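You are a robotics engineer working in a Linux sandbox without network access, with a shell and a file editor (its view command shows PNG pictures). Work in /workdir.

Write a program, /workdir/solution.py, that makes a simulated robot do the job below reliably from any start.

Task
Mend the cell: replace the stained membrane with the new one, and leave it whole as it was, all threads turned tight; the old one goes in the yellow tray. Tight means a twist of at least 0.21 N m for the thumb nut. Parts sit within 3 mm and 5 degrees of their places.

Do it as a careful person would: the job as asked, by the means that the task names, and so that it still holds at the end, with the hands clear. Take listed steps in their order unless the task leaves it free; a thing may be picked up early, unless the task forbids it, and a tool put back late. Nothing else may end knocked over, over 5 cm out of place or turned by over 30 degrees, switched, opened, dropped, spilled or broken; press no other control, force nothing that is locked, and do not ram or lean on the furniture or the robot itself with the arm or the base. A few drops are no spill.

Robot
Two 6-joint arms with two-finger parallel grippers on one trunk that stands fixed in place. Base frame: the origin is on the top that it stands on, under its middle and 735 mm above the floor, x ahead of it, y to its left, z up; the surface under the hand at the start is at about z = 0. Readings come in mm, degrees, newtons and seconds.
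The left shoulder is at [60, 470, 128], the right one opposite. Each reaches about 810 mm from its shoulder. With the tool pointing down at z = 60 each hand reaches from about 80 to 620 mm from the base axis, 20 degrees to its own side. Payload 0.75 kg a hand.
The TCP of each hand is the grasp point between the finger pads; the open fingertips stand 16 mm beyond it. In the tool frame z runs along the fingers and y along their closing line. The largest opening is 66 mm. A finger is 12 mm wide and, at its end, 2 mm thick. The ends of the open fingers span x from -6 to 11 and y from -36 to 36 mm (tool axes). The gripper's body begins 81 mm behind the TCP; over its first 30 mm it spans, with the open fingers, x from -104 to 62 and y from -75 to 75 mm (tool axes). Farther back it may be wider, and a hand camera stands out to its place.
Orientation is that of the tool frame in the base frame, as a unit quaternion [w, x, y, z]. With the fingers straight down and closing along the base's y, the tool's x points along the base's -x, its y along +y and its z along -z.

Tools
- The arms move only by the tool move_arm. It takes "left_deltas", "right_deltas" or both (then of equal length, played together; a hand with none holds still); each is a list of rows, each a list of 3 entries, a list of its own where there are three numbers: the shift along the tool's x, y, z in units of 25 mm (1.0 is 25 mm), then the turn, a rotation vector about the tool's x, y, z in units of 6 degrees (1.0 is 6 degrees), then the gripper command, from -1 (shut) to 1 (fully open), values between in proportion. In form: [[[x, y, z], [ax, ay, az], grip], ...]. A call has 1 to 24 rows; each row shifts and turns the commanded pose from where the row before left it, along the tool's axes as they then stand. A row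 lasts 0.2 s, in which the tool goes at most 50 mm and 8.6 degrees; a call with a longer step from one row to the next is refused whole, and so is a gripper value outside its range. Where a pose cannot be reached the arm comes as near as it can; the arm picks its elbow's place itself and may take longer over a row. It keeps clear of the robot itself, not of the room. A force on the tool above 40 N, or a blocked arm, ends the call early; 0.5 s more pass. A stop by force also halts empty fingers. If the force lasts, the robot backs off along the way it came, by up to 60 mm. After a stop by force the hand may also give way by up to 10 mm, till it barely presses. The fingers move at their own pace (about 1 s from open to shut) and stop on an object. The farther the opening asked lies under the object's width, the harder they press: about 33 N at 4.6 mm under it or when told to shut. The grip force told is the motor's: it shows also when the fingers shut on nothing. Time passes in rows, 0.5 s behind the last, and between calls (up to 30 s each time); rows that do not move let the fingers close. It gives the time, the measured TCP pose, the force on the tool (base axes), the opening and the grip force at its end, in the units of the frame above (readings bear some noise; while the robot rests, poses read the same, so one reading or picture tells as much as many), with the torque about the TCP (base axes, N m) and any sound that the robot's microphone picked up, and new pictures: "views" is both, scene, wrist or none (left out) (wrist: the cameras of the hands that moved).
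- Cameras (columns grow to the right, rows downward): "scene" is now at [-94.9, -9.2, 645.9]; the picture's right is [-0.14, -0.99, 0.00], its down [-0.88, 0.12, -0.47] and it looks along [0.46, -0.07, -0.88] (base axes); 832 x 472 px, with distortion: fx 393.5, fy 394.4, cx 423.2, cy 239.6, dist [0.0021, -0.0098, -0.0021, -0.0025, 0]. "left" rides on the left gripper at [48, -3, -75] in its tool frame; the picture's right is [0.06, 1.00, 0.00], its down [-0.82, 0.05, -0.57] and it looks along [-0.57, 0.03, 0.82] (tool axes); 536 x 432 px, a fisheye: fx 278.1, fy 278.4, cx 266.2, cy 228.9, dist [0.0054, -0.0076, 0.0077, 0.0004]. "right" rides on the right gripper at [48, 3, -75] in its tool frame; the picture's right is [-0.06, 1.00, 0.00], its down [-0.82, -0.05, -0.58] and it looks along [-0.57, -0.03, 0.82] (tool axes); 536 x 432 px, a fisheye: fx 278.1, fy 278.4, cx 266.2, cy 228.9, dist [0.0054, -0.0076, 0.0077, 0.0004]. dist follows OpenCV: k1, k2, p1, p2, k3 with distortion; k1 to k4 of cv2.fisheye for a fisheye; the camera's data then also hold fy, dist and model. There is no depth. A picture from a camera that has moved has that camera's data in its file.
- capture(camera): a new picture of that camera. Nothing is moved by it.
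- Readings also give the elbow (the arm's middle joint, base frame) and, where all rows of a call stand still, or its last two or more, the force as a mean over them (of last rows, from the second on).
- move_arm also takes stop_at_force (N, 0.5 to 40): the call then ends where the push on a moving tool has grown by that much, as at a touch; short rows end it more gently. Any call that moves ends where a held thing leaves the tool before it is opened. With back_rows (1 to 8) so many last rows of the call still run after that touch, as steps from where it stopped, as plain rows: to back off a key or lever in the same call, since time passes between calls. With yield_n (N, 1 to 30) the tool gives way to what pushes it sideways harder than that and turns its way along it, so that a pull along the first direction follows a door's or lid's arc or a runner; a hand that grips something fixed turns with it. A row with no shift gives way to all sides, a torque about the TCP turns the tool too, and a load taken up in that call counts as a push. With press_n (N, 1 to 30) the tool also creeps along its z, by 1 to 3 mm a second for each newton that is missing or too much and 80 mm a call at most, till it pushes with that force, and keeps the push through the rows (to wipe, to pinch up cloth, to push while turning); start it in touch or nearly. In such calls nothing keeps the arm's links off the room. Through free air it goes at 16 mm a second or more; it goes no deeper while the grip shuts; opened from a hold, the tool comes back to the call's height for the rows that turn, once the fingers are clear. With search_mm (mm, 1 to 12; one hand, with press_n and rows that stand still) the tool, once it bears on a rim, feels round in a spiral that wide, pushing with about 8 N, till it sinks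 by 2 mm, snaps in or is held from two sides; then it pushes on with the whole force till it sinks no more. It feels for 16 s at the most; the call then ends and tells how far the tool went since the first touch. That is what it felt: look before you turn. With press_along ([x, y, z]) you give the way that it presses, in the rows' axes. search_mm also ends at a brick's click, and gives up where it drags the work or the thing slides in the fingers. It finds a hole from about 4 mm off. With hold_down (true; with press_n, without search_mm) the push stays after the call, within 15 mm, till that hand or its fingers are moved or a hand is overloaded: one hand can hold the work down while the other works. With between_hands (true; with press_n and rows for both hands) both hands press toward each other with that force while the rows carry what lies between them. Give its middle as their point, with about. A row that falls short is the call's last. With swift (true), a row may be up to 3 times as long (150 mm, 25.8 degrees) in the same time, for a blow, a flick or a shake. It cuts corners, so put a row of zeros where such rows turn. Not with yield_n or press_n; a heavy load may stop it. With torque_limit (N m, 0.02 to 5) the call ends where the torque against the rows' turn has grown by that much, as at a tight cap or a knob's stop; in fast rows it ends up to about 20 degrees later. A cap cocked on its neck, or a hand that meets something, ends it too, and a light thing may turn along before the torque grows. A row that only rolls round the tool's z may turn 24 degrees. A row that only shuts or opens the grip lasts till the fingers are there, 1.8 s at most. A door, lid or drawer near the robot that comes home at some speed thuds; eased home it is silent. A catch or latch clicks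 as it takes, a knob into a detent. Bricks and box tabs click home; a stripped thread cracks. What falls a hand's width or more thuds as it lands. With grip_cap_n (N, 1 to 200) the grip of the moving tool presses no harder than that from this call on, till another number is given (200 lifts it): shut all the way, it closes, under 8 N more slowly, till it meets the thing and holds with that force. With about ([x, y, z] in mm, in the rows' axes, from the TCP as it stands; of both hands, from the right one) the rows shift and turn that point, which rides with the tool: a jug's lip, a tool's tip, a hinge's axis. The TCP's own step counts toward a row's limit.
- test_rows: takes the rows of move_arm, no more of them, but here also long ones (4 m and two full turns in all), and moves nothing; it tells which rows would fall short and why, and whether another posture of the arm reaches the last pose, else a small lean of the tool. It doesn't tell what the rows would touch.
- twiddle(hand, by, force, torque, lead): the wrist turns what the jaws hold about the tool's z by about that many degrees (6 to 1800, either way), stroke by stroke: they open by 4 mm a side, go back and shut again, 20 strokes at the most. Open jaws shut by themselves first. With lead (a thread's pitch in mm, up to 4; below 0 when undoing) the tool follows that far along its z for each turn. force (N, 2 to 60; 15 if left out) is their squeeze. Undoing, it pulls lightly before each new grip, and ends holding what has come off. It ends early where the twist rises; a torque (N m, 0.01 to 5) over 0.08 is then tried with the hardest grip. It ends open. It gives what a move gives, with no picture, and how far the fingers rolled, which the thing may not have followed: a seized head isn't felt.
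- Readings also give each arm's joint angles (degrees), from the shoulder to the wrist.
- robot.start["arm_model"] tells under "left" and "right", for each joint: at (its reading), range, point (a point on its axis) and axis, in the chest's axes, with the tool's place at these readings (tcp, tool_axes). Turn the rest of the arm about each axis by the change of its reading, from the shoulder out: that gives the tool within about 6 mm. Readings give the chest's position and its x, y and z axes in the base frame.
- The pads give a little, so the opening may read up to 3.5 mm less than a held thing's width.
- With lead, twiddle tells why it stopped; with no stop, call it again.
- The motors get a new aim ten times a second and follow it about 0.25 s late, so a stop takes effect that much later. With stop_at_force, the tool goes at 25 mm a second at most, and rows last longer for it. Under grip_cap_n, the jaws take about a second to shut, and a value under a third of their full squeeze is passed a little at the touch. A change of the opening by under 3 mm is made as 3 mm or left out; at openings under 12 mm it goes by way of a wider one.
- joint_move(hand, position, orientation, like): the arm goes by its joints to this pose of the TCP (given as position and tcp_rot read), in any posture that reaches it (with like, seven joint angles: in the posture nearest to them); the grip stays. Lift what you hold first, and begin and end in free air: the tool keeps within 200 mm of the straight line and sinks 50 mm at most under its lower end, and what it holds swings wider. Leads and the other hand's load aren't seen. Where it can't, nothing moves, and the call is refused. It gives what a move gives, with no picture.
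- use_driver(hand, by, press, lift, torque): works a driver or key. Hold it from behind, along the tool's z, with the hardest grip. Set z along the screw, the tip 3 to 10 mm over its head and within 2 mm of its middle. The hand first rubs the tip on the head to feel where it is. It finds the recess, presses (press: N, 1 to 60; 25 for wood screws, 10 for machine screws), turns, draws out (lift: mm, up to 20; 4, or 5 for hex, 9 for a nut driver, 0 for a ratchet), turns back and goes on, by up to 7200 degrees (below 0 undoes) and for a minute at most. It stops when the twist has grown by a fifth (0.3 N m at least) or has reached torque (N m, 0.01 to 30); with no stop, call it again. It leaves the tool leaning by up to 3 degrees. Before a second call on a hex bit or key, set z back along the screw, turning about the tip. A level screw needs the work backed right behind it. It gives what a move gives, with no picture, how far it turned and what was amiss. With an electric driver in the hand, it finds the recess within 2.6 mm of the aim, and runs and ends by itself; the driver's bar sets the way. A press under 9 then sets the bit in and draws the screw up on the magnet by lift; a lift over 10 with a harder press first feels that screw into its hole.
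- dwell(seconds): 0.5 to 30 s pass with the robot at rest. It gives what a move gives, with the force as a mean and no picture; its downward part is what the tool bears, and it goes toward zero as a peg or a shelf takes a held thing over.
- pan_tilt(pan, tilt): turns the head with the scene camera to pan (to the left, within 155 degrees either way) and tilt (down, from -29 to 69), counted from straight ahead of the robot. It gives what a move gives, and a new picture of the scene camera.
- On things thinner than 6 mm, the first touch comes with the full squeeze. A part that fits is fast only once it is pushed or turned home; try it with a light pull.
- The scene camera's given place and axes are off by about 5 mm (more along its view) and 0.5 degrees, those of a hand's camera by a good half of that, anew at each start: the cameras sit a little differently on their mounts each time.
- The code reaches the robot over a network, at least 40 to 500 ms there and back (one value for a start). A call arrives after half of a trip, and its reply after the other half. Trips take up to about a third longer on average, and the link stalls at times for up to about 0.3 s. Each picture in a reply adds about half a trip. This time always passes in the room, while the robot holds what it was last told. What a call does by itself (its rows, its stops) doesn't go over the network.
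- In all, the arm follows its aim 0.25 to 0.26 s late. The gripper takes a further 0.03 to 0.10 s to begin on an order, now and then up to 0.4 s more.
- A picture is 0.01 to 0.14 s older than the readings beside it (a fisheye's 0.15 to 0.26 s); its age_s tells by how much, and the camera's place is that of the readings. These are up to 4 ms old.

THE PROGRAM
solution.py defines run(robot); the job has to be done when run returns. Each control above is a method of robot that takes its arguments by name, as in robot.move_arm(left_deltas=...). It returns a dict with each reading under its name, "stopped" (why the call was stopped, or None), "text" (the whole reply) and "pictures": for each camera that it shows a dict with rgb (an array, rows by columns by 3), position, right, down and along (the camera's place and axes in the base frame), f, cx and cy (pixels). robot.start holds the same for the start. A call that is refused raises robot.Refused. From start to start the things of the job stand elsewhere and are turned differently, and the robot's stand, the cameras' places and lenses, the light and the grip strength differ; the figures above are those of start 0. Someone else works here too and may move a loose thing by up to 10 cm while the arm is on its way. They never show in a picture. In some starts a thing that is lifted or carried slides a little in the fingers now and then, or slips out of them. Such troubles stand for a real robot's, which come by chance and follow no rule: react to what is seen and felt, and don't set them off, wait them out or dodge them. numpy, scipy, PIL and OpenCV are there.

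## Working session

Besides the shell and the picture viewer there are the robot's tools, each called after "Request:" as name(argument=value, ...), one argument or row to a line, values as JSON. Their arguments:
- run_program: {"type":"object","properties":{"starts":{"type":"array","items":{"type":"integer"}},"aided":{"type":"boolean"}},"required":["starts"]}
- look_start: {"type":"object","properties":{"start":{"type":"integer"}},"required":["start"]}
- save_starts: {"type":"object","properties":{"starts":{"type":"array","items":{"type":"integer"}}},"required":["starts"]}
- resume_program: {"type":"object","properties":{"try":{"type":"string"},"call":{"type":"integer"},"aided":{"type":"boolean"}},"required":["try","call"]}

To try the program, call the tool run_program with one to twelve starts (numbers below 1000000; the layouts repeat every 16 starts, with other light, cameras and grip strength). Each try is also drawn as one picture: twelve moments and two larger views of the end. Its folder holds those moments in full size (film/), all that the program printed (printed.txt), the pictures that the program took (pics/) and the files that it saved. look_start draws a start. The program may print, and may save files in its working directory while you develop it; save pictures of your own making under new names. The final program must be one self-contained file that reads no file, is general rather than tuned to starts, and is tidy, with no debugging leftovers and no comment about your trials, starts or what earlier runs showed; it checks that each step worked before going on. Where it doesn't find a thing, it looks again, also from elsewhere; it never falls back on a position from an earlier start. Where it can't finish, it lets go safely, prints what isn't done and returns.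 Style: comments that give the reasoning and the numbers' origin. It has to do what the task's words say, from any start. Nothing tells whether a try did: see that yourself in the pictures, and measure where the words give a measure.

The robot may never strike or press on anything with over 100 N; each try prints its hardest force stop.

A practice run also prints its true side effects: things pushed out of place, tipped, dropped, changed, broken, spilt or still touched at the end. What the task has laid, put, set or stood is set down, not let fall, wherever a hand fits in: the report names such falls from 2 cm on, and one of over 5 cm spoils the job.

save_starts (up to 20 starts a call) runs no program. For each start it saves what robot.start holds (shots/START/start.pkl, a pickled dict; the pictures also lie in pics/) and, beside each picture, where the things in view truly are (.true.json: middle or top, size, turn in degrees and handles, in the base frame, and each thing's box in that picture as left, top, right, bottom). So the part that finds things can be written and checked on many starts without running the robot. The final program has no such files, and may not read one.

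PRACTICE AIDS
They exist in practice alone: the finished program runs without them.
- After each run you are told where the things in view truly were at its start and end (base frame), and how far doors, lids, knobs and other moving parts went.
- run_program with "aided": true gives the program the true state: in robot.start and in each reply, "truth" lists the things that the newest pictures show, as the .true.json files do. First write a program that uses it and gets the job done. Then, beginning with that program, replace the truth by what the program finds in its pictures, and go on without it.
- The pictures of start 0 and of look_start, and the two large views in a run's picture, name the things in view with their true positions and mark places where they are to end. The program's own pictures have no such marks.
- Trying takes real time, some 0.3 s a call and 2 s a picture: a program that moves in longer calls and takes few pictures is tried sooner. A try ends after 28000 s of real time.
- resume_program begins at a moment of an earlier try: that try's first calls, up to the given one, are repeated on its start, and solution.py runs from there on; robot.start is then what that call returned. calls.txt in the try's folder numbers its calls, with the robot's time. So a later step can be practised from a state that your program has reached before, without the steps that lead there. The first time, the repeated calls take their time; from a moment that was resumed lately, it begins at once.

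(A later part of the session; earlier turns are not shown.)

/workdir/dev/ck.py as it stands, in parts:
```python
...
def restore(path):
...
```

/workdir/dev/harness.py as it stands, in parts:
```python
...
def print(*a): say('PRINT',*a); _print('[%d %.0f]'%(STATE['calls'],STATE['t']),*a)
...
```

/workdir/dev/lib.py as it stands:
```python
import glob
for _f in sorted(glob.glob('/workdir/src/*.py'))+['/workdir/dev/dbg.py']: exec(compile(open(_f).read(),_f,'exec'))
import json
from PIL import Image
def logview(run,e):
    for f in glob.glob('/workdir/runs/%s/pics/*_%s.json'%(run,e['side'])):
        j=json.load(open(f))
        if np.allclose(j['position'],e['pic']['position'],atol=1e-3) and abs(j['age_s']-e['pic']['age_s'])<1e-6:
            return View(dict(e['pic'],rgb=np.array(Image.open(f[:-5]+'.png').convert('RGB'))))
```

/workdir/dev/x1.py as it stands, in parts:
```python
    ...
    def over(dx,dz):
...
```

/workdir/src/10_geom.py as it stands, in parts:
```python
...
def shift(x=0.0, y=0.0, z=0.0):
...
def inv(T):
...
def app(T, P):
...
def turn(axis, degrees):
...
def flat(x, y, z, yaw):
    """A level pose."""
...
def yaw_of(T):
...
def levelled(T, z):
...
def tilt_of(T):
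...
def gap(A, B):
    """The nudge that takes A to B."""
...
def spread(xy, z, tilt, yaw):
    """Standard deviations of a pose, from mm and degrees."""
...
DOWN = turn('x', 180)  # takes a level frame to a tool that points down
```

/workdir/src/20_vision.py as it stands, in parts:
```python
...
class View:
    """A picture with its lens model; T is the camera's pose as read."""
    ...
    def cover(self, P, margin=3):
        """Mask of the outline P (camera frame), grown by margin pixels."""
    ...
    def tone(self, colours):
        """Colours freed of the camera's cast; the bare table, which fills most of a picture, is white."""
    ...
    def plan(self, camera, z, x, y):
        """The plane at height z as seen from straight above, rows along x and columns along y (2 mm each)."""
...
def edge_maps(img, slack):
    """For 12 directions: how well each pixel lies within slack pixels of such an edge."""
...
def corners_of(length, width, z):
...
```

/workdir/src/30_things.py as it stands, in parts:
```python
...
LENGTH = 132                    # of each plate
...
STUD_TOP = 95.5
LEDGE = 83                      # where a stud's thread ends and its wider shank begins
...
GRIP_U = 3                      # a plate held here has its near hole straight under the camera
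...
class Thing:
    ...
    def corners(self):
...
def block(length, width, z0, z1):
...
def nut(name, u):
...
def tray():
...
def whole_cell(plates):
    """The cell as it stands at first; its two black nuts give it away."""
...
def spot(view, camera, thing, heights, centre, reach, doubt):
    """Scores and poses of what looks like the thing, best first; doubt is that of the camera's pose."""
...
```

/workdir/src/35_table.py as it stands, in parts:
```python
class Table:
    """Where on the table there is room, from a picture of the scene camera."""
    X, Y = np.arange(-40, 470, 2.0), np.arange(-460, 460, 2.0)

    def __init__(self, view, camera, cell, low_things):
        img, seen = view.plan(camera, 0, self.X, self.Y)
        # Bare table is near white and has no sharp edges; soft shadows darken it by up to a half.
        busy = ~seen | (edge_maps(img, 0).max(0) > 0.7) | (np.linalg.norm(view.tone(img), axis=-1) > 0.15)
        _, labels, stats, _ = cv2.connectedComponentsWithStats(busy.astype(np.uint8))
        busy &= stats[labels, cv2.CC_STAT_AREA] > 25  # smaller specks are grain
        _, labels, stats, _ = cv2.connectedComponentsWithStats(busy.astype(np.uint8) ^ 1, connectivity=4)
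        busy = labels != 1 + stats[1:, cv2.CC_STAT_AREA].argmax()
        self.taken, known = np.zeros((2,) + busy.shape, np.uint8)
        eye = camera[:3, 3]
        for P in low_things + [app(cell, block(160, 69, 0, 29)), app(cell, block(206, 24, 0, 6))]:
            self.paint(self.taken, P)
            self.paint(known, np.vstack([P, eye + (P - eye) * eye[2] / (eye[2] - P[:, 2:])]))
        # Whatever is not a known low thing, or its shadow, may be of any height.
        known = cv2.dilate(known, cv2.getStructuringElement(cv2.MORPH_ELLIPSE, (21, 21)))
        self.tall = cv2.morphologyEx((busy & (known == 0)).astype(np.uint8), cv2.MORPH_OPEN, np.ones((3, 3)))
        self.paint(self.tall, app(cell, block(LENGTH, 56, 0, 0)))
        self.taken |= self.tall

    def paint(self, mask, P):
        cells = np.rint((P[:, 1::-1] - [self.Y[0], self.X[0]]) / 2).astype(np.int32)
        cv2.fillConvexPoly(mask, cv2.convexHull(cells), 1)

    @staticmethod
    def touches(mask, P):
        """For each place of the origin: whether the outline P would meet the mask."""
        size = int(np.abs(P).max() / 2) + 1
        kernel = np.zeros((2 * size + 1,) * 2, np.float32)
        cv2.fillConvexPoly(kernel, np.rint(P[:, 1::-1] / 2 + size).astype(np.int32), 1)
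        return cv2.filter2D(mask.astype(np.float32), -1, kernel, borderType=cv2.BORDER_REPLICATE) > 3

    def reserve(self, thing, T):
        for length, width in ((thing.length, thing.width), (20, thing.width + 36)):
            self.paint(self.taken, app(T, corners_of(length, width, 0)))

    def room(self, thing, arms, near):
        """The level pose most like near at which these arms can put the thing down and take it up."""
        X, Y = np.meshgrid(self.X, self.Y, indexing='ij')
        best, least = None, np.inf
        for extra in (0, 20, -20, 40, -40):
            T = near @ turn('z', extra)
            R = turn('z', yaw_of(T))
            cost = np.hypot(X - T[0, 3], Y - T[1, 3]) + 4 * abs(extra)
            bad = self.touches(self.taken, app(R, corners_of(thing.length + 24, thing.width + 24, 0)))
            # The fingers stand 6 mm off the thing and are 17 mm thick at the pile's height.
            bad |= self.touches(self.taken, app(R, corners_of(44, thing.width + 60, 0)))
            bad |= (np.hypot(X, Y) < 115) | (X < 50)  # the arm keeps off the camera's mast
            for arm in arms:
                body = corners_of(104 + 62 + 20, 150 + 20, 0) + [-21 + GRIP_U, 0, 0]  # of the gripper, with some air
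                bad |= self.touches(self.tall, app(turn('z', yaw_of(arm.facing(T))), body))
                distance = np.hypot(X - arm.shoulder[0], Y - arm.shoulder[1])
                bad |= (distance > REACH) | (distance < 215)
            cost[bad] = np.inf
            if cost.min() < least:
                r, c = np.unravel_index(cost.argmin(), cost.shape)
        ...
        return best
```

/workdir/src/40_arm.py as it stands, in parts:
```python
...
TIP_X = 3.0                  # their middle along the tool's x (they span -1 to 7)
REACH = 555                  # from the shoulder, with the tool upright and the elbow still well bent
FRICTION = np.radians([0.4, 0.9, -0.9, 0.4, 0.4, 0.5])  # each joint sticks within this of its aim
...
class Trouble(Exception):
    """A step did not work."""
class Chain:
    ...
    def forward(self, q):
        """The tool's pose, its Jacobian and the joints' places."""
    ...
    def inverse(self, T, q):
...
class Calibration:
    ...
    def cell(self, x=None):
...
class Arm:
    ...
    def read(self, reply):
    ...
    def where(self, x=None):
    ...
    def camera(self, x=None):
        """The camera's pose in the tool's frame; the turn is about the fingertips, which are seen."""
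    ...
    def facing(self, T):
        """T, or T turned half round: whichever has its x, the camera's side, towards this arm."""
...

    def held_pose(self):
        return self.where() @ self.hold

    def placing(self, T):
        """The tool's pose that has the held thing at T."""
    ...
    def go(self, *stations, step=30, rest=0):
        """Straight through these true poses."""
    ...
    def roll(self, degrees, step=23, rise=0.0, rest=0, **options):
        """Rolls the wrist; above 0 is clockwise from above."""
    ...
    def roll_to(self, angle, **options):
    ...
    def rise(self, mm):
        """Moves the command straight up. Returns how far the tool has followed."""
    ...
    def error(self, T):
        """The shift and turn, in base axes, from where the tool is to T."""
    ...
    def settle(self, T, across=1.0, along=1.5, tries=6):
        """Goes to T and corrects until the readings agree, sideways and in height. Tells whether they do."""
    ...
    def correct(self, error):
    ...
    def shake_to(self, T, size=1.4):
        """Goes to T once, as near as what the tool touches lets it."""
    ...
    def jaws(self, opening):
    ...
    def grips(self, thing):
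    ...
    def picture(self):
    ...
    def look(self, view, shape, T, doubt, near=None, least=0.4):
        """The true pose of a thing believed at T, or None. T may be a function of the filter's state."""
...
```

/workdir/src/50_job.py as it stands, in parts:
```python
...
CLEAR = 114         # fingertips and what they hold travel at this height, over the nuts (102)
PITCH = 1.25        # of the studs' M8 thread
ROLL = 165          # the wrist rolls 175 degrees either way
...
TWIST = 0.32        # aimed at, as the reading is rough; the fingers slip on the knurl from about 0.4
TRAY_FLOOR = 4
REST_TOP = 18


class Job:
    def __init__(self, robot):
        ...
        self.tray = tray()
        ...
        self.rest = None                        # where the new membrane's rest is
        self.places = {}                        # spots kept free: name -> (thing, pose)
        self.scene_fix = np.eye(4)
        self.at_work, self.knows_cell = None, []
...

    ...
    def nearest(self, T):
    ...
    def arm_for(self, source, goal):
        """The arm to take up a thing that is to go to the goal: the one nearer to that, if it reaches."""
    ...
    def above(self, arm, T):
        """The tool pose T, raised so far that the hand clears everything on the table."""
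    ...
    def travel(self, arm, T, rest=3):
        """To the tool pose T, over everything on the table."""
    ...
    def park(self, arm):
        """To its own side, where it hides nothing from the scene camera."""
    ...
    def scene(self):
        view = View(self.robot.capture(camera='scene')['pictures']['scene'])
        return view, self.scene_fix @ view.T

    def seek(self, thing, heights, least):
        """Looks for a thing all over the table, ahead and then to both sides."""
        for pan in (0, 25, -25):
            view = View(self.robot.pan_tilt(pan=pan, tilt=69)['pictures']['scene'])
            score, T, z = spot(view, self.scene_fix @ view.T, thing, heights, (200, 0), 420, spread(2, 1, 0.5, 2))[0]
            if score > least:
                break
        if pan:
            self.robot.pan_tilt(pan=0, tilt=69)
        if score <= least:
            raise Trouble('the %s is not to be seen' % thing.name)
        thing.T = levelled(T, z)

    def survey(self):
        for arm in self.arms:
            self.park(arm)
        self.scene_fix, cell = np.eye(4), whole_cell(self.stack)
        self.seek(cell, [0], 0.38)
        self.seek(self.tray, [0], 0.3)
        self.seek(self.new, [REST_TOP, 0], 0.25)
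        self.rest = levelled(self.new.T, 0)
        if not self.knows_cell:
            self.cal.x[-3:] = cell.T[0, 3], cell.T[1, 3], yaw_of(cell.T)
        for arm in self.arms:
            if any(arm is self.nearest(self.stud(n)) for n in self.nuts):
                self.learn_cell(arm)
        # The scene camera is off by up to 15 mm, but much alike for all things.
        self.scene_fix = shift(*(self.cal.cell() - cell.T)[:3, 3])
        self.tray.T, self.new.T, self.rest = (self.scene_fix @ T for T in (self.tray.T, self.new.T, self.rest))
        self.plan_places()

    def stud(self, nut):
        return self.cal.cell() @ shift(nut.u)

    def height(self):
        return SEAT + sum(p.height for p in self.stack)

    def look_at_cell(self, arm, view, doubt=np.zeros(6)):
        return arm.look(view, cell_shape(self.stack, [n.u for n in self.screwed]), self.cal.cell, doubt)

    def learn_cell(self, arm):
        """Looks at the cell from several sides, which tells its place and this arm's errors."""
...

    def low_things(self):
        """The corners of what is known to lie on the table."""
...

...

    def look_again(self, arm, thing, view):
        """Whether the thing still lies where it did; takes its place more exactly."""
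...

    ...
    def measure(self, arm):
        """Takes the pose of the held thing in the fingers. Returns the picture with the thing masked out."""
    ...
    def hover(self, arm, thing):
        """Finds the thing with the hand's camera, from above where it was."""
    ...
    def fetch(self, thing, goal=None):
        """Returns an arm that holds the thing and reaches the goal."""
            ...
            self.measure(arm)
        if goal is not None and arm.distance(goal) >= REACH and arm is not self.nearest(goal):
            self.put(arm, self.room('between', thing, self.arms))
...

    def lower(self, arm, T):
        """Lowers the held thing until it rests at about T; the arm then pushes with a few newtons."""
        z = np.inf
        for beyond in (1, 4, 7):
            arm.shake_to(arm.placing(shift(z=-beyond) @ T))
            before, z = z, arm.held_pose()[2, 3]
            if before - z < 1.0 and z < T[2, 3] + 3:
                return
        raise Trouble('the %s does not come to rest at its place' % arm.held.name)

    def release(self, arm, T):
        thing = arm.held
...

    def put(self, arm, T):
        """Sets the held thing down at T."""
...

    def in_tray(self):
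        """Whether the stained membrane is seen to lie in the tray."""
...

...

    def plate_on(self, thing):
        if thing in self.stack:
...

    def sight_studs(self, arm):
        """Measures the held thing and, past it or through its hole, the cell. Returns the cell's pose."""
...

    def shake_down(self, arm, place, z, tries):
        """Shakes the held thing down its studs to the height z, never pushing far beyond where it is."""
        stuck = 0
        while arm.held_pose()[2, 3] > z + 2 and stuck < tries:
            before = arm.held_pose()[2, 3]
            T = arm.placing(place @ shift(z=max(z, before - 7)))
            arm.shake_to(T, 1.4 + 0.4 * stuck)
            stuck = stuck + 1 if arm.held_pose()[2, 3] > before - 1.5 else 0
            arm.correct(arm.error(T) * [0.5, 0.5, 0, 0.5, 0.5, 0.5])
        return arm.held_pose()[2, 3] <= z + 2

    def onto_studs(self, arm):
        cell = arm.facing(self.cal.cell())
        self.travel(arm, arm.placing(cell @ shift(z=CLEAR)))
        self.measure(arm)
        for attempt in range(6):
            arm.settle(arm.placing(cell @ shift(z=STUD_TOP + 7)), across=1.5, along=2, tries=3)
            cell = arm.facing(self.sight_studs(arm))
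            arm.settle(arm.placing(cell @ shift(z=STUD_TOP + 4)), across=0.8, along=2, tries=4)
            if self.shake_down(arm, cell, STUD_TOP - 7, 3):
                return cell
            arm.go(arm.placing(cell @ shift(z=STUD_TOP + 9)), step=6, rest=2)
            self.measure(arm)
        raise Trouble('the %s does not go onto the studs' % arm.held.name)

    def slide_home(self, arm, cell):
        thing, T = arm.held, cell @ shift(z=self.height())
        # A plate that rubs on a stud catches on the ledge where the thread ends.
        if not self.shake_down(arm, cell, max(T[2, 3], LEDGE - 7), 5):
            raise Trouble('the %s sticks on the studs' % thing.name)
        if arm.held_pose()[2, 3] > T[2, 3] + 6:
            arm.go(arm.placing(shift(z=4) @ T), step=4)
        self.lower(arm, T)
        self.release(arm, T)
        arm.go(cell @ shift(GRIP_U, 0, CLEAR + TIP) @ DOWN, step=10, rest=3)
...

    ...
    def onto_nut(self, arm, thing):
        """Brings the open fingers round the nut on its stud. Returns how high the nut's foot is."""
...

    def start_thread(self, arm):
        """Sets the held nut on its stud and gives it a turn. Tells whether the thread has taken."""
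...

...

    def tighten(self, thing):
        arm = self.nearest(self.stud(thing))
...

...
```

View /workdir/pics/m.png

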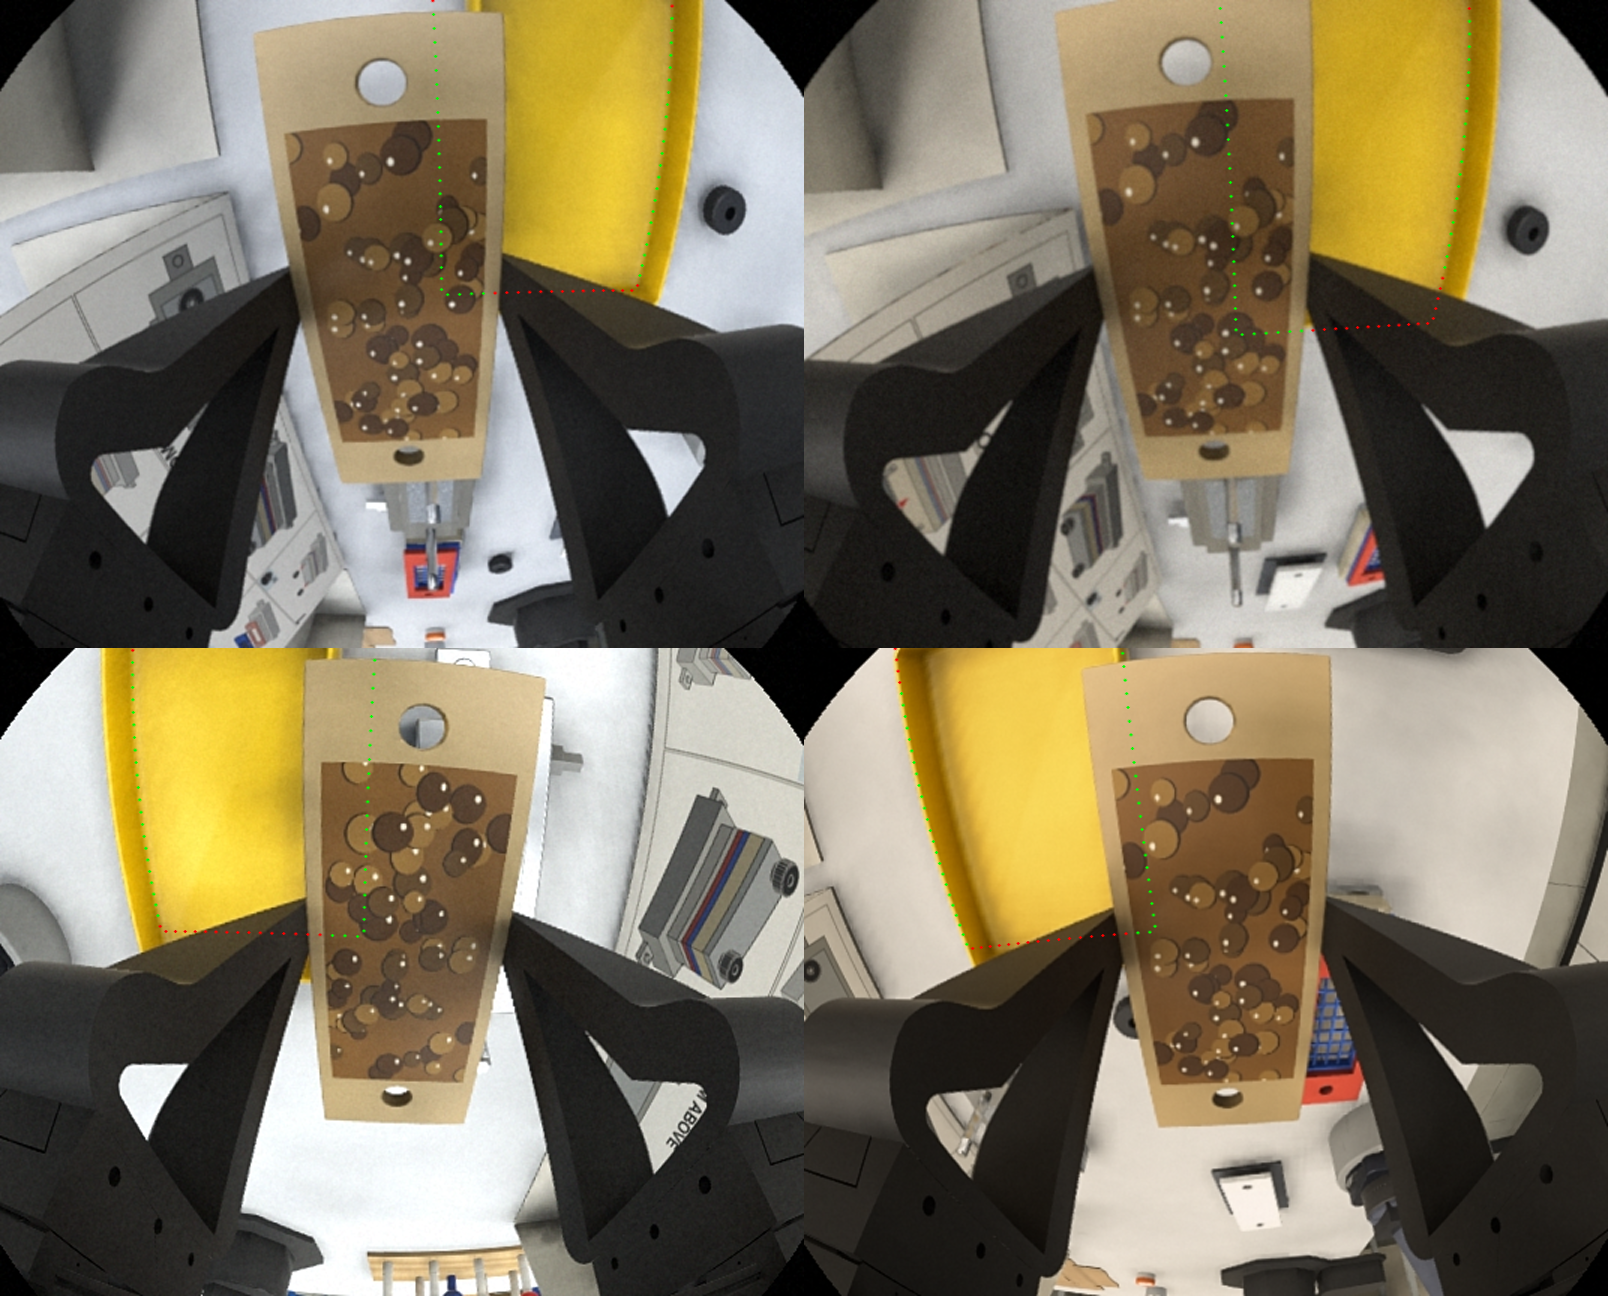

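```bash
cd /workdir; cat > dev/t25.py <<'EOF'
exec(open('dev/ck.py').read())
job=restore('013_start9/ck_7.pkl')
arm=job.arms[0]
for z in (20,130,190):
    out=[]
    for d in (540,555,565,575,585,595):
        T=flat(60+d*0.45,470-d*np.sqrt(1-.45**2),z,90)@DOWN
        q=arm.chain.inverse(T,arm.q); F=arm.chain.forward(q)[0]
        out.append('%d:%.0f(e%.0f)'%(d,np.degrees(q[2]),np.linalg.norm(F[:3,3]-T[:3,3])))
    print(z,out)
print(np.degrees(arm.chain.limits)); print(arm.chain.forward(arm.q)[2], arm.where()[:3,3])
for s in (1,2,4,6,9,10,3,7):
    job=restore('013_start%d/ck_6.pkl'%s); L=pickle.load(open('runs/013_start%d/log.pkl'%s,'rb'))
    tr=[t for e in L for t in e['truth'] if t['name']=='tray']
    print(s,job.scene_fix[:2,3],'tray',job.tray.T[:2,3],tr[0]['centre'] if tr else None,'cell',job.cal.cell()[:2,3])
EOF
python3 dev/t25.py; for s in 1 2 3 4 6 7 9 10; do echo $s $(grep "measure" runs/013_start$s/log.txt | python3 -c "
import sys,re
import numpy as np
for l in sys.stdin:
    m=re.findall(r'\[([^\]]*)\]',l); d=np.array(m[1].split(),float); r=np.array(m[2].split(),float)
    if np.abs(d).max()>1.6 or np.abs(r).max()>2.5: print(m[0].split()[0],d,r,';',end=' ')
"); done
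```

```text
20 ['540:62(e0)', '555:55(e0)', '565:49(e0)', '575:43(e0)', '585:36(e0)', '595:24(e0)']
130 ['540:47(e0)', '555:37(e0)', '565:27(e0)', '575:15(e4)', '585:-10(e23)', '595:-10(e32)']
190 ['540:27(e0)', '555:-10(e18)', '565:-10(e27)', '575:-10(e36)', '585:-10(e45)', '595:-10(e54)']
[[-175.  175.]
 [-104.   70.]
 [   2.  178.]
 [-175.  175.]
 [-105.  126.]
 [-175.  175.]]
[[ 60.   470.    80.  ]
 [ 60.   470.   128.  ]
 [ 65.32 462.39 433.74]
 [165.61 317.82 338.58]
 [215.76 245.57 291.02]
 [216.69 244.52 186.31]] [215.4  243.6   92.06]
1 [-3.42 -2.91] tray [ 181.18 -197.66] [180.0, -200.0, 14.0] cell [262.14  34.39]
2 [-3.74 -0.58] tray [ 226.56 -298.26] [230.0, -300.0, 14.0] cell [309.38 -64.6 ]
4 [-4.64 -1.82] tray [ 223.79 -198.01] [230.0, -200.0, 14.0] cell [306.81  33.72]
6 [-0.36 -3.92] tray [ 228.47 -198.48] [230.0, -200.0, 14.0] cell [312.26  34.3 ]
9 [-11.33   3.46] tray [192.28  76.94] [197.0, 75.0, 14.0] cell [307.56  35.36]
10 [1.22 3.58] tray [ 234.72 -299.95] [230.0, -300.0, 14.0] cell [315.77 -65.62]
3 [-0.13 -5.98] tray [ 181.09 -152.78] [180.0, -150.0, 14.0] cell [264.35  79.9 ]
7 [ 1.81 -4.73] tray [ 180.55 -202.19] [180.0, -200.0, 14.0] cell [262.25  32.06]
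1 79 [-1.3 -0.1 -2.7] [ 0.3 -0.9 -0. ] ; 242 [ 0.1 -0. -2.6] [-0.1 -1.4 -0. ] ; 268 [-0.8 0. 2. ] [-0.4 -0.3 0.2] ;
2 129 [-0.1 0.1 -3.2] [-0.4 -1.1 -0. ] ;
3 64 [-0.6 -0.1 -3.5] [ 0.5 -0.9 -0. ] ;
4 79 [ 0.7 -0.2 -3.8] [ 0.3 -1.7 -0. ] ; 296 [0.4 0.1 1.7] [-0.2 -0.4 -0.2] ;
6 77 [-1.8 0. -1.1] [ 0.5 -1.2 -0. ] ; 139 [-2.5 0.2 -0. ] [-0.2 0.1 -0. ] ; 356 [ 0.3 -0.1 -3.3] [ 0.3 -1.6 0.1] ; 494 [ 2.2 -0.2 0.8] [ 0.2 -1.9 0. ] ; 496 [-0.4 0.1 -2.7] [ 0.2 -0.4 -0. ] ;
7 79 [ 0. -0.1 -1.7] [ 0.4 -1.7 -0. ] ;
9 78 [-0.8 -0.1 -2.5] [ 0.3 -2. -0. ] ; 224 [ 0.5 0. -3.4] [ 0.3 -3.5 -0.1] ; 301 [ 0.4 0.1 -2.4] [ 0.2 -2. -0.2] ;
10 127 [-0.3 0.1 -4.3] [-0.5 -0.7 -0. ] ;Traceback (most recent call last):
  File "<string>", line 5, in <module>
    m=re.findall(r'\[([^\]]*)\]',l); d=np.array(m[1].split(),float); r=np.array(m[2].split(),float)
                                                ~^^^
IndexError: list index out of range
Traceback (most recent call last):
  File "<string>", line 5, in <module>
    m=re.findall(r'\[([^\]]*)\]',l); d=np.array(m[1].split(),float); r=np.array(m[2].split(),float)
                                                ~^^^
IndexError: list index out of range
Traceback (most recent call last):
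  File "<string>", line 5, in <module>
    m=re.findall(r'\[([^\]]*)\]',l); d=np.array(m[1].split(),float); r=np.array(m[2].split(),float)
                                                ~^^^
IndexError: list index out of range
Traceback (most recent call last):
  File "<string>", line 5, in <module>
    m=re.findall(r'\[([^\]]*)\]',l); d=np.array(m[1].split(),float); r=np.array(m[2].split(),float)
                                                ~^^^
IndexError: list index out of range
```

```bash
cd /workdir; p(){ awk -v a=$2 -v b=$3 '{c=substr($1,2)+0} c>=a&&c<=b' runs/013_start$1/log.txt | cut -c1-190; echo; }; p 6 346 360; p 9 214 227; p 9 290 305; p 1 232 245; p 1 258 271; p 6 489 496
```

```text
[346 681]   look thing OK q 0.88 n 122 chi 2 [0.2 0.3 0.7] [ 0.1 -0.1 -0.1] [164.  170.9  31.6]
[348 683]   look thing OK q 0.88 n 122 chi 1 [0.5 0.2 0.3] [ 0.1 -0.3 -0.1] [163.7 171.3  31.3]
[351 691]   settle True 2 err [-0.4 -0.5 -0.5] [-0.1  0.2 -0.1] trim [-1.2 -0.6  1. ] [-0.1  0.4 -0.1]
[352 692]   jaws 0 -> 48.8 32.4 at [164.2 174.1  48.7] F [ 0.1 -0.3  0.2] Mz -0.06
[354 694]   measure seal frame OK q 0.77 m 0.00 [ 0.1 -0.1  0.4] [ 0.9 -0.7 -0.2] at [165.7 169.9  69. ] true [163.0, 169.0] z68.0 yaw -89.0 tilt 0
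[356 698]   measure seal frame OK q 0.76 m 0.00 [ 0.3 -0.1 -3.3] [ 0.3 -1.6  0.1] at [310.4  37.  111.2] true [308.0, 38.0] z108.0 yaw -90.0 tilt 2
[359 708]   settle True 3 err [ 0.5 -0.3 -0.8] [ 0.2 -0.  -0. ] trim [-0.  -0.5  5.2] [-0.6  0.1 -0. ]
[360 708]   measure seal frame OK q 0.76 m 0.00 [-0.  0. -0.] [ 0. -0. -0.] at [311.7  34.6 103.3] true [310.0, 35.0] z101.0 yaw -90.0 tilt 1
[360 708]   look cell OK q 0.51 n 20 chi 0 [-0.1 -0.4  0.1] [ 0. -0. -0.] [312.6  34.3   0.1]

[219 518]   settle False 7 err [-0.4 -1.7  0.8] [-0.1 -0.1  0. ] trim [0.1 1.8 4.3] [-0.7 -0.3  0.2]
[220 520]   jaws 0 -> 50.7 33.0 at [308.   40.4  70.5] F [-1.9  3.5  0.6] Mz 0.03
[222 523]   measure feed spacer OK q 0.84 m 0.00 [ 0.4 -0.1  1.1] [ 0.5 -0.4 -0.1] at [307.6  34.7 118.3] true [310.0, 34.0] z118.0 yaw -90.0 tilt 0
[224 528]   measure feed spacer OK q 0.84 m 0.00 [ 0.5  0.  -3.4] [ 0.3 -3.5 -0.1] at [303.7 217.4 115.9] true [305.0, 217.0] z110.0 yaw -90.0 tilt 3
[224 528]   spot cover block 0.68 (0.16) [212.9 246.5   9.2] yaw 89.7 z 8 true [214.0, 244.0] z8.0 yaw -90.0 tilt 0
[224 528]   look thing OK q 0.83 n 100 chi 2 [0.1 0.2 0.6] [0.1 0.  0. ] [212.5 246.5   8.4]
[226 536]   measure feed spacer OK q 0.85 m 0.00 [-0.  -0.  -0.1] [-0.2 -0.1  0.1] at [212.5 246.7  61.3] true [214.0, 245.0] z59.0 yaw -90.0 tilt 1

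[290 695]   look thing OK q 0.86 n 88 chi 1 [-0.2  0.3  0.4] [-0.  -0.1 -0.1] [304.3 329.4  18.3]
[292 698]   look thing OK q 0.85 n 88 chi 0 [-0.6  0.3  0. ] [ 0.1 -0.2  0.1] [303.9 328.9  18. ]
[296 710]   settle True 3 err [ 1.1 -0.1 -0.2] [-0.1 -0.1  0. ] trim [ 1.2  4.8 -1.9] [ 0.5 -0.5 -0. ]
[297 712]   jaws 0 -> 46.9 32.8 at [304.  331.8  35.2] F [1.3 0.1 0.3] Mz 0.06
[299 714]   measure new membrane OK q 0.83 m 0.00 [ 0.3 -0.2  0. ] [ 0.5  0.1 -0.1] at [303.7 329.3  56.9] true [305.0, 329.0] z57.0 yaw -112.0 tilt 0
[301 720]   measure new membrane OK q 0.74 m 0.00 [ 0.4  0.1 -2.4] [ 0.2 -2.  -0.2] at [309.8  38.1 112. ] true [312.0, 38.0] z108.0 yaw -90.0 tilt 3
[304 731]   settle True 3 err [ 0.  -0.7  0.6] [-0.1  0.1 -0.3] trim [0.9 3.8 3.5] [-0.8 -0.6  0.1]
[305 731]   measure new membrane OK q 0.75 m 0.00 [ 0.1 -0.  -0. ] [ 0.1 -0.   0. ] at [307.5  36.1 101.9] true [310.0, 36.0] z100.0 yaw -90.0 tilt 1
[305 731]   look cell OK q 0.49 n 21 chi 0 [ 0.1 -0.3  0.1] [ 0. -0.  0.] [307.7  35.4   0.1]

[233 496]   look cell OK q 0.75 n 212 chi 2 [ 0.1 -0.2  0. ] [ 0.1 -0.1 -0.1] [262.3  34.4   0. ]
[237 508]   settle True 3 err [ 0.4 -0.2 -0.1] [-0.1 -0.   0.1] trim [0.2 0.4 5.3] [-0.8  0.  -0.1]
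[238 510]   jaws 0 -> 48.9 33.3 at [261.7  38.1  65.4] F [-2.   1.5 -0.3] Mz 0.05
[240 513]   measure seal frame OK q 0.77 m 0.00 [ 1.  -0.1  1.3] [ 0.5 -0.5  0. ] at [261.8  34.3 118.2] true [260.0, 35.0] z117.0 yaw -90.0 tilt 0
[242 517]   measure seal frame OK q 0.79 m 0.00 [ 0.1 -0.  -2.6] [-0.1 -1.4 -0. ] at [170.1 188.2 116.5] true [168.0, 189.0] z114.0 yaw -91.0 tilt 1
[242 517]   spot feed spacer 0.72 (0.16) [259.4 214.   25.8] yaw 89.6 z 24 true [258.0, 213.0] z24.0 yaw -90.0 tilt 0
[242 517]   look thing OK q 0.91 n 126 chi 2 [ 0.1 -0.6  0.7] [ 0.1 -0.1  0. ] [260.1 214.2  24.4]
[244 525]   measure seal frame OK q 0.69 m 0.00 [-0.1  0.1 -0.1] [-0.4 -0.  -0. ] at [258.2 216.1  67.4] true [257.0, 216.0] z65.0 yaw -91.0 tilt 1

[258 555]   look cell OK q 0.79 n 227 chi 7 [-0.2  0.3  0.7] [ 0.2  0.  -0. ] [261.9  34.3   0.5]
[265 577]   settle True 6 err [-0.5  0.3  0.5] [ 0.3 -0.1  0.1] trim [-0.6  0.5  7.5] [1.  0.2 0. ]
[266 578]   jaws 0 -> 46.8 33.0 at [262.4  31.5  59.3] F [-0.3 -0.9  0.2] Mz 0.02
[268 582]   measure stained membrane OK q 0.90 m 0.00 [-0.8  0.   2. ] [-0.4 -0.3  0.2] at [263.   36.1 122.1] true [261.0, 36.0] z120.0 yaw -90.0 tilt 1
[270 587]   measure stained membrane OK q 0.84 m 0.00 [ 0.1 -0.  -0. ] [-0.1  0.   0.1] at [ 271.  -169.4  119.6] true [270.0, -169.0] z117.0 yaw -90.0 tilt 1
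[270 587]   spot yellow tray 0.80 (0.80) [ 199.3 -213.8    1.3] yaw 90.5 z 0 true [180.0, -200.0] z0.0 yaw -90.0 tilt 0
[270 587]   look thing OK q 0.87 n 23 chi 0 [0.  0.9 0. ] [ 0.   0.  -0.5] [ 198.4 -213.8    0. ]

[491 1001]   settle True 4 err [-0.6  0.9 -0.3] [ 0.1  0.1 -0.3] trim [-1.8 -0.3  5. ] [-0.8  0.5 -0.3]
[492 1002]   jaws 0 -> 26.4 32.9 at [203.3 -60.1  21.8] F [-1.5  4.5  0.2] Mz -0.06
[494 1004]   measure first thumb nut OK q 0.65 m 0.00 [ 2.2 -0.2  0.8] [ 0.2 -1.9  0. ] at [203.8 -59.6  35.7] true [201.0, -59.0] z35.0 yaw -149.0 tilt 1
[496 1008]   measure first thumb nut OK q 0.71 m 0.00 [-0.4  0.1 -2.7] [ 0.2 -0.4 -0. ] at [311.5  62.4 111. ] true [309.0, 63.0] z109.0 yaw -147.0 tilt 2
[496 1008]   look cell OK q 0.74 n 149 chi 1 [ 0.   0.3 -0.3] [ 0.   0.1 -0. ] [312.2  34.1  -0.3]
```

```bash
cd /workdir; cp -r src src_013; python3 - <<'EOF'
import re
open('src/35_table.py','w').write('''class Table:
    """Where on the table there is room, from pictures of the scene camera."""
    X, Y = np.arange(-40, 470, 2.0), np.arange(-460, 460, 2.0)

    def __init__(self):
        self.strange = np.ones((len(self.X), len(self.Y)), bool)  # neither bare nor a known thing

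    def mask(self, outlines):
        mask = np.zeros(self.strange.shape, np.uint8)
        for P in outlines:
            cells = np.rint((P[:, 1::-1] - [self.Y[0], self.X[0]]) / 2).astype(np.int32)
            cv2.fillConvexPoly(mask, cv2.convexHull(cells), 1)
        return mask

    def update(self, view, camera, things, links):
        """Takes in a picture, but for what the links of the arms hide. Both are given by their corners."""
        img, seen = view.plan(camera, 0, self.X, self.Y)
        # Bare table is near white and has no sharp edges; soft shadows darken it by up to a half.
        busy = ~seen | (edge_maps(img, 0).max(0) > 0.7) | (np.linalg.norm(view.tone(img), axis=-1) > 0.15)
        eye = camera[:3, 3]

        def behind(P):
            return eye + (P - eye) * eye[2] / np.maximum(eye[2] - P[:, 2:], 100)

        known = self.mask([np.vstack([P, behind(P)]) for P in things])
        known = cv2.dilate(known, cv2.getStructuringElement(cv2.MORPH_ELLIPSE, (21, 21)))  # and their shadows
        self.strange = np.where(self.mask(map(behind, links)), self.strange, busy & (known == 0))

    @staticmethod
    def touches(mask, P):
        """For each place of the origin: whether the outline P would meet the mask."""
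        size = int(np.abs(P).max() / 2) + 1
        kernel = np.zeros((2 * size + 1,) * 2, np.float32)
        cv2.fillConvexPoly(kernel, np.rint(P[:, 1::-1] / 2 + size).astype(np.int32), 1)
        return cv2.filter2D(mask.astype(np.float32), -1, kernel, borderType=cv2.BORDER_REPLICATE) > 3

    @staticmethod
    def needs(thing, air):
        """Outlines of a thing and of the fingers, which stand 7 mm off it and are 17 mm thick further up."""
        return [corners_of(length + 2 * air, width + 2 * air, 0)
                for length, width in ((thing.length, thing.width), (24, thing.width + 44))]

    def room(self, thing, arms, near, low, high, kept):
        """The level pose most like near at which these arms can put the thing down and take it up.

        low and high are outlines of what the gripper's body clears and does not; kept, of other spots.
        """
        strange = cv2.morphologyEx(self.strange.astype(np.uint8), cv2.MORPH_OPEN, np.ones((2, 2)))
        _, labels, stats, _ = cv2.connectedComponentsWithStats(strange)
        # A patch of under 25 by 25 mm is a shadow's edge or something flat; a larger one may be of any height.
        tall = (strange > 0) & (stats[labels, cv2.CC_STAT_AREA] > 150) | (self.mask(high) > 0)
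        taken = tall | (self.mask(low) > 0)
        X, Y = np.meshgrid(self.X, self.Y, indexing='ij')
        best, least = None, np.inf
        for extra in (0, 20, -20, 40, -40):
            T = near @ turn('z', extra)
            R = turn('z', yaw_of(T))
            cost = np.hypot(X - T[0, 3], Y - T[1, 3]) + 4 * abs(extra)  # counted in mm of way
            for mask, air, price in ((taken, 5, np.inf), (taken, 16, 60), (strange, 5, 100), (self.mask(kept), 0, 500)):
                cost[np.any([self.touches(mask, app(R, P)) for P in self.needs(thing, air)], 0)] += price
            cost[(np.hypot(X, Y) < 115) | (X < 50)] = np.inf  # the arm keeps off the camera's mast
            for arm in arms:
                body = corners_of(104 + 62 + 20, 150 + 20, 0) + [-21 + GRIP_U, 0, 0]  # of the gripper, with some air
                distance = np.hypot(X - arm.shoulder[0], Y - arm.shoulder[1])
                cost[self.touches(tall, app(turn('z', yaw_of(arm.facing(T))), body))] = np.inf
                cost[(distance > REACH - 15) | (distance < 215)] = np.inf
            if cost.min() < least:
                r, c = np.unravel_index(cost.argmin(), cost.shape)
                best, least = flat(X[r, c], Y[r, c], 0, yaw_of(T)), cost.min()
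        return best


''')
s=open('src/40_arm.py').read()
s=s.replace('''REACH = 555                  # from the shoulder, with the tool upright and the elbow still well bent''','''REACH = 560                  # from the shoulder, with the tool upright and the elbow still well bent''')
s=s.replace('''    def held_pose(self):
''','''    def links(self):
        """Corners of boxes round the upper arm, the forearm and the hand with its load."""
        joints = self.chain.forward(self.q)[2]
        cube = block(90, 90, -45, 45)
        hand = app(self.where(), np.vstack([block(210, 160, -200, -60), block(150, 80, 0, 30)]))
        return [np.vstack([joints[a] + cube, joints[b] + cube]) for a, b in ((1, 2), (2, 4))] + [hand]

    def held_pose(self):
''')
open('src/40_arm.py','w').write(s)
EOF
```

```text
(no output)
```

```bash
cd /workdir; python3 - <<'EOF'
s=open('src/35_table.py').read()
old=s[s.index("        strange = cv2.morphologyEx(self.strange"):s.index("        taken = tall |")]
s=s.replace(old,'''        strange, large = self.patches()
        tall = large | (self.mask(high) > 0)
''')
s=s.replace('''    @staticmethod
    def touches(''','''    def patches(self):
        """All that is strange, and the patches of it that are large enough to be of any height."""
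        _, labels, stats, _ = cv2.connectedComponentsWithStats((~self.strange).astype(np.uint8), connectivity=4)
        closed = labels != 1 + stats[1:, cv2.CC_STAT_AREA].argmax()  # a white thing shows only its outline
        strange = cv2.morphologyEx(closed.astype(np.uint8), cv2.MORPH_OPEN, np.ones((3, 3)))
        _, labels, stats, _ = cv2.connectedComponentsWithStats(strange)
        # Under 25 by 25 mm it is a shadow's edge or something flat.
        return strange > 0, (strange > 0) & (stats[labels, cv2.CC_STAT_AREA] > 150)

    @staticmethod
    def touches(''')
open('src/35_table.py','w').write(s)

s=open('src/50_job.py').read()
def sub(a,b,new):
    global s
    i=s.index(a); j=s.index(b,i)
    s=s[:i]+new+s[j:]
s=s.replace('''        self.places = {}                        # spots kept free: name -> (thing, pose)
''','''        self.table = Table()
        self.places = {}                        # spots kept free: name -> (thing, pose)
''')
sub("    def seek(self","    def stud(self",'''    def seek(self, thing, heights, least):
        """Looks for a thing all over the table, ahead and then to both sides. Returns the picture."""
        for pan in (0, 25, -25):
            view = View(self.robot.pan_tilt(pan=pan, tilt=69)['pictures']['scene'])
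            score, T, z = self.best(thing, spot(view, self.scene_fix @ view.T, thing, heights, (200, 0), 420, SCENE_DOUBT))
            if score > least:
                break
        if pan:
            self.robot.pan_tilt(pan=0, tilt=69)
        if score <= least:
            raise Trouble('the %s is not to be seen' % thing.name)
        thing.T = levelled(T, z)
        return view

    def best(self, thing, found):
        """The first of these finds that is not some other, similar thing."""
        tops = np.array([app(t.T, [0, 0, t.height]) for t in self.lying() + self.screwed if t is not thing and t.T is not None])
        for score, T, z in found:
            if not len(tops) or not (np.abs(tops - app(T, [0, 0, thing.height])) < [15, 15, 4]).all(1).any():
                return score, T, z
        return 0, None, 0

    def survey(self):
        for arm in self.arms:
            self.park(arm)
        self.scene_fix, cell = np.eye(4), whole_cell(self.stack)
        self.seek(cell, [0], 0.38)
        self.seek(self.tray, [0], 0.3)
        self.seek(self.new, [REST_TOP], 0.25)
        self.rest = levelled(self.new.T, 0)
        view = self.scene()
        if not self.knows_cell:
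            self.cal.x[-3:] = cell.T[0, 3], cell.T[1, 3], yaw_of(cell.T)
        links = self.links()
        for arm in self.arms:
            if any(arm is self.nearest(self.stud(n)) for n in self.nuts):
                self.learn_cell(arm)
        # The scene camera is off by up to 15 mm, but much alike for all things.
        self.scene_fix = shift(*(self.cal.cell() - cell.T)[:3, 3])
        self.tray.T, self.new.T, self.rest = (self.scene_fix @ T for T in (self.tray.T, self.new.T, self.rest))
        for n in self.nuts:
            n.T = self.stud(n) @ shift(z=self.height())
        self.table.update(view, self.scene_fix @ view.T, self.low_things() + self.high_things(), links)
        self.plan_places()

''')
s=s.replace('''        view = View(self.robot.capture(camera='scene')['pictures']['scene'])
        return view, self.scene_fix @ view.T
''','''        return View(self.robot.capture(camera='scene')['pictures']['scene'])
''')
s=s.replace('''ahead and then to both sides. Returns the picture."""''','''ahead and then to both sides."""''').replace('''        thing.T = levelled(T, z)
        return view
''','''        thing.T = levelled(T, z)
''')
sub("    def low_things(self","    def look_again(self",'''    def lying(self):
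        away = self.stack + self.screwed + [arm.held for arm in self.arms] + [self.astray]
        return [t for t in [self.tray, self.old, self.new] + self.covers + self.nuts if t not in away]

    def low_things(self):
        """The corners of what the gripper's body passes over."""
        fixed = [(self.rest, 110, 70, REST_TOP), (self.cal.cell(), 160, 69, 29), (self.cal.cell(), 206, 24, 6)]
        return [app(t.T, t.corners()) for t in self.lying()] + [app(T, block(*size[:2], 0, size[2])) for T, *size in fixed]

    def high_things(self):
        return [app(self.cal.cell(), block(LENGTH, 56, 0, 102))]

    def links(self):
        return [P for arm in self.arms for P in arm.links()]

    def free_spot(self, thing, arms, near):
        kept = [app(T, P) for other, T in self.places.values() for P in Table.needs(other, 14)]
        return self.table.room(thing, arms, near, self.low_things(), self.high_things(), kept)

    def plan_places(self):
        """Keeps spots free: one that both arms reach, one for the pile and one for each nut."""
        cell, self.places = self.cal.cell(), {}
        wanted = [('between', self.new, self.arms, cell)]
        if all(self.arm_for(a, b).distance(b) < REACH for a, b in ((cell, self.tray.T), (self.new.T, cell))):
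            wanted = []
        wanted += [('pile', self.covers[-1], [self.nearest(cell)], cell)]
        wanted += [(n.name, n, [self.nearest(self.stud(n))], self.stud(n)) for n in self.nuts]
        for name, thing, arms, near in wanted:
            T = self.free_spot(thing, arms, near)
            if T is not None:
                self.places[name] = thing, T

    def room(self, name, thing, arms):
        """The spot kept under this name if it is still free, else the nearest that is."""
        view = self.scene()
        self.table.update(view, self.scene_fix @ view.T, self.low_things() + self.high_things(), self.links())
        T = self.free_spot(thing, arms, self.places.pop(name, (thing, self.cal.cell()))[1])
        if T is None:
            raise Trouble('there is no room for the ' + thing.name)
        return T

    def laid(self, thing, T):
        """T set flat on the table or on a known thing under it, if it is that near; else None."""
        tops = [(self.tray.T, TRAY_FLOOR), (self.rest, REST_TOP), (self.cal.cell(), self.height()), (self.cal.cell(), STUD_TOP)]
        tops += [(t.T, t.T[2, 3] + t.height) for t in self.lying() if t not in (thing, self.tray)]
        heights = [z for S, z in tops if (np.abs((inv(S) @ T)[:2, 3]) < [85, 40]).all()]
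        if thing is self.tray or TRAY_FLOOR not in heights:
            heights.append(0)
        z = min(heights, key=lambda z: abs(z - T[2, 3]))
        return levelled(T, z) if abs(z - T[2, 3]) < 6 and tilt_of(T) < 5 else None

    def find(self, arm, thing, view):
        """Finds a thing that should lie flat about under the hand camera, or on the table near by."""
        found = spot(view, arm.eye(), thing, {thing.T[2, 3], 0}, thing.T[:2, 3], 130, spread(3, 3, 2, 3))
        score, T, z = self.best(thing, found)
        if score < 0.25:
            return False
        if thing.round:
            T = T @ turn('z', yaw_of(thing.T) - yaw_of(T))
        T = arm.look(view, thing.shape, levelled(T, z), spread(10, 0.3, 0.3, 5), near=T)
        if T is not None:
            thing.T = levelled(T, z)
        return T is not None

''')
s=s.replace("TRAY_FLOOR = 4\nREST_TOP = 18\n","TRAY_FLOOR = 4\nREST_TOP = 18\nSCENE_DOUBT = spread(2, 1, 0.5, 2)  # of a pose from the sweep\n")
s=s.replace("if goal is not None and arm.distance(goal) >= REACH and arm is not self.nearest(goal):",
 "if goal is not None and arm is not self.nearest(goal) and (thing.round or arm.distance(goal) >= REACH):")
sub("    def lower(self","    def release(self",'''    def lower(self, arm, T):
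        """Lowers the held thing until it rests at about T. A hard push would make it slide."""
        for beyond in (0.5, 2.5, 5, 7):
            arm.shake_to(arm.placing(shift(z=-beyond) @ T))
            if arm.held_pose()[2, 3] < T[2, 3] + 0.4 * beyond:
                return
        raise Trouble('the %s does not come to rest at its place' % arm.held.name)

''')
sub("    def in_tray(self","    def plate_on(self",'''    def glance_at_tray(self):
        """Finds the tray with the scene camera, which sees under a hand. Returns how far it has moved."""
        view = self.scene()
        view.blind = np.any([view.cover(app(inv(self.scene_fix @ view.T), P)) for P in self.links()], 0)
        score, T, _ = spot(view, self.scene_fix @ view.T, self.tray, [0], self.tray.T[:2, 3], 130, SCENE_DOUBT)[0]
        if score < 0.3:
            return None
        before, self.tray.T = self.tray.T, levelled(T, 0)
        return np.linalg.norm((before - self.tray.T)[:2, 3])

    def in_tray(self):
        """Whether the stained membrane is seen to lie in the tray."""
        arm = self.nearest(self.tray.T)
        if self.old not in self.lying() or np.linalg.norm(gap(self.tray.T, self.old.T)[:2]) > 60:
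            return False
        self.hover(arm, self.tray)
        self.old.T = self.tray.T @ shift(z=TRAY_FLOOR)
        self.hover(arm, self.old)
        return (np.abs(app(inv(self.tray.T) @ self.old.T, self.old.corners())) < [97, 57, 14]).all()

    def scrap(self):
        if self.in_tray():
            return
        arm = self.fetch(self.old, self.tray.T)
        self.travel(arm, arm.placing(arm.facing(self.tray.T) @ shift(z=CLEAR)))
        self.glance_at_tray()
        self.put(arm, self.tray.T @ shift(z=TRAY_FLOOR))

''')
sub("    def shake_down(self","    def slide_home(self",'''    def shake_down(self, arm, place, z, tries):
        """Shakes the held thing down its studs to the height z, never pushing far beyond where it is.

        Where it sticks, it is tried ever farther aside. Returns the place at which it sank, or None.
        """
        stuck = 0
        while arm.held_pose()[2, 3] > z + 2:
            if stuck == tries:
                return None
            before = arm.held_pose()[2, 3]
            # Steps of the golden angle fill a disc evenly, here about 1.5 mm apart.
            aside = place @ shift(*app(turn('z', 137.5 * stuck), [0.85 * np.sqrt(max(0, stuck - 1)), 0, 0]))
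            T = arm.placing(aside @ shift(z=max(z, before - 7)))
            arm.shake_to(T, 1.4 + 0.4 * min(stuck, 3))
            arm.correct(arm.error(T) * [0.5, 0.5, 0, 0.5, 0.5, 0.5])
            place, stuck = (aside, 0) if arm.held_pose()[2, 3] < before - 1.5 else (place, stuck + 1)
        return place

    def onto_studs(self, arm):
        cell = arm.facing(self.cal.cell())
        self.travel(arm, arm.placing(cell @ shift(z=CLEAR)))
        self.measure(arm)
        for tries in (4, 8, 14):
            arm.settle(arm.placing(cell @ shift(z=STUD_TOP + 7)), across=1.5, along=2, tries=3)
            cell = arm.facing(self.sight_studs(arm))
            arm.settle(arm.placing(cell @ shift(z=STUD_TOP + 4)), across=0.8, along=2, tries=4)
            place = self.shake_down(arm, cell, STUD_TOP - 7, tries)
            if place is not None:
                return place
            arm.go(arm.placing(cell @ shift(z=STUD_TOP + 9)), step=6, rest=2)
            self.measure(arm)
        raise Trouble('the %s does not go onto the studs' % arm.held.name)

''')
s=s.replace("if not self.shake_down(arm, cell, max(T[2, 3], LEDGE - 7), 5):","if self.shake_down(arm, cell, max(T[2, 3], LEDGE - 7), 8) is None:")
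sub("    def start_thread(self","    def tighten(self",'''    def grip_anew(self, arm, thing):
        """Takes the fingers back round the nut for the next clockwise stroke."""
        arm.jaws(40)
        arm.roll_to(-ROLL)
        arm.jaws(0)
        if not arm.grips(thing):
            raise Trouble('the fingers have missed the ' + thing.name)

    def start_thread(self, arm):
        """Sets the held nut on its stud and gives it a turn. Tells whether the thread has taken."""
        thing = arm.held
        # From here the stud shows just beside the nut.
        self.travel(arm, arm.placing(arm.facing(self.stud(thing)) @ shift(-22, 0, CLEAR)))
        stud = arm.facing(self.sight_studs(arm) @ shift(thing.u))
        arm.go(arm.placing(stud @ shift(z=STUD_TOP + 10)))
        arm.settle(arm.placing(stud @ shift(z=STUD_TOP + 4)), across=0.7, along=2, tries=5)
        stud = self.shake_down(arm, stud, STUD_TOP - 4, 10)  # it sinks by 3 mm before the thread begins
        if stud is None:
            arm.rise(20)
            return False
        arm.shake_to(arm.placing(stud @ shift(z=STUD_TOP - 5)))
        arm.roll_to(ROLL, step=14, rise=-1, torque_limit=0.1)
        self.grip_anew(arm, thing)
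        arm.roll(2 * ROLL, step=14, rise=-2 * PITCH, torque_limit=0.1)
        if arm.rise(20) > 5:
            return False
        arm.rise(-19)
        return True

    def run_down(self, arm, thing, free=0):
        """Turns the nut until it meets the clamp plate; for so many strokes it is known to run free."""
        for stroke in range(9):
            self.grip_anew(arm, thing)
            # The stop comes a moment late, and fingers that slip on the knurl for long roll off it.
            step = 14 if stroke < free else 7
            if arm.roll(2 * ROLL, step=step, rise=-PITCH * 2 * ROLL / 360, torque_limit=0.06):
                arm.jaws(40)
                arm.go(self.above(arm, arm.where()), step=10)
                return
        raise Trouble('the %s does not come down' % thing.name)

    def nut_on(self, thing):
        if thing in self.screwed:
            arm = self.nearest(self.stud(thing))
            self.onto_nut(arm, thing)
            return self.run_down(arm, thing)
        arm = self.fetch(thing, self.stud(thing))
        if not any(self.start_thread(arm) for _ in range(3)):
            raise Trouble('the %s does not take on its stud' % thing.name)
        self.screwed.append(thing)
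        arm.held, thing.T = None, self.stud(thing) @ shift(z=self.height())
        self.run_down(arm, thing, free=4)  # it takes some six turns in all

''')
open('src/50_job.py','w').write(s)
EOF
sed -n '/def survey/,/def stud/p' src/50_job.py | head -5; python3 -c "exec(open('dev/lib.py').read())"
```

```text
    def survey(self):
        for arm in self.arms:
            self.park(arm)
        self.scene_fix, cell = np.eye(4), whole_cell(self.stack)
        self.seek(cell, [0], 0.38)
```

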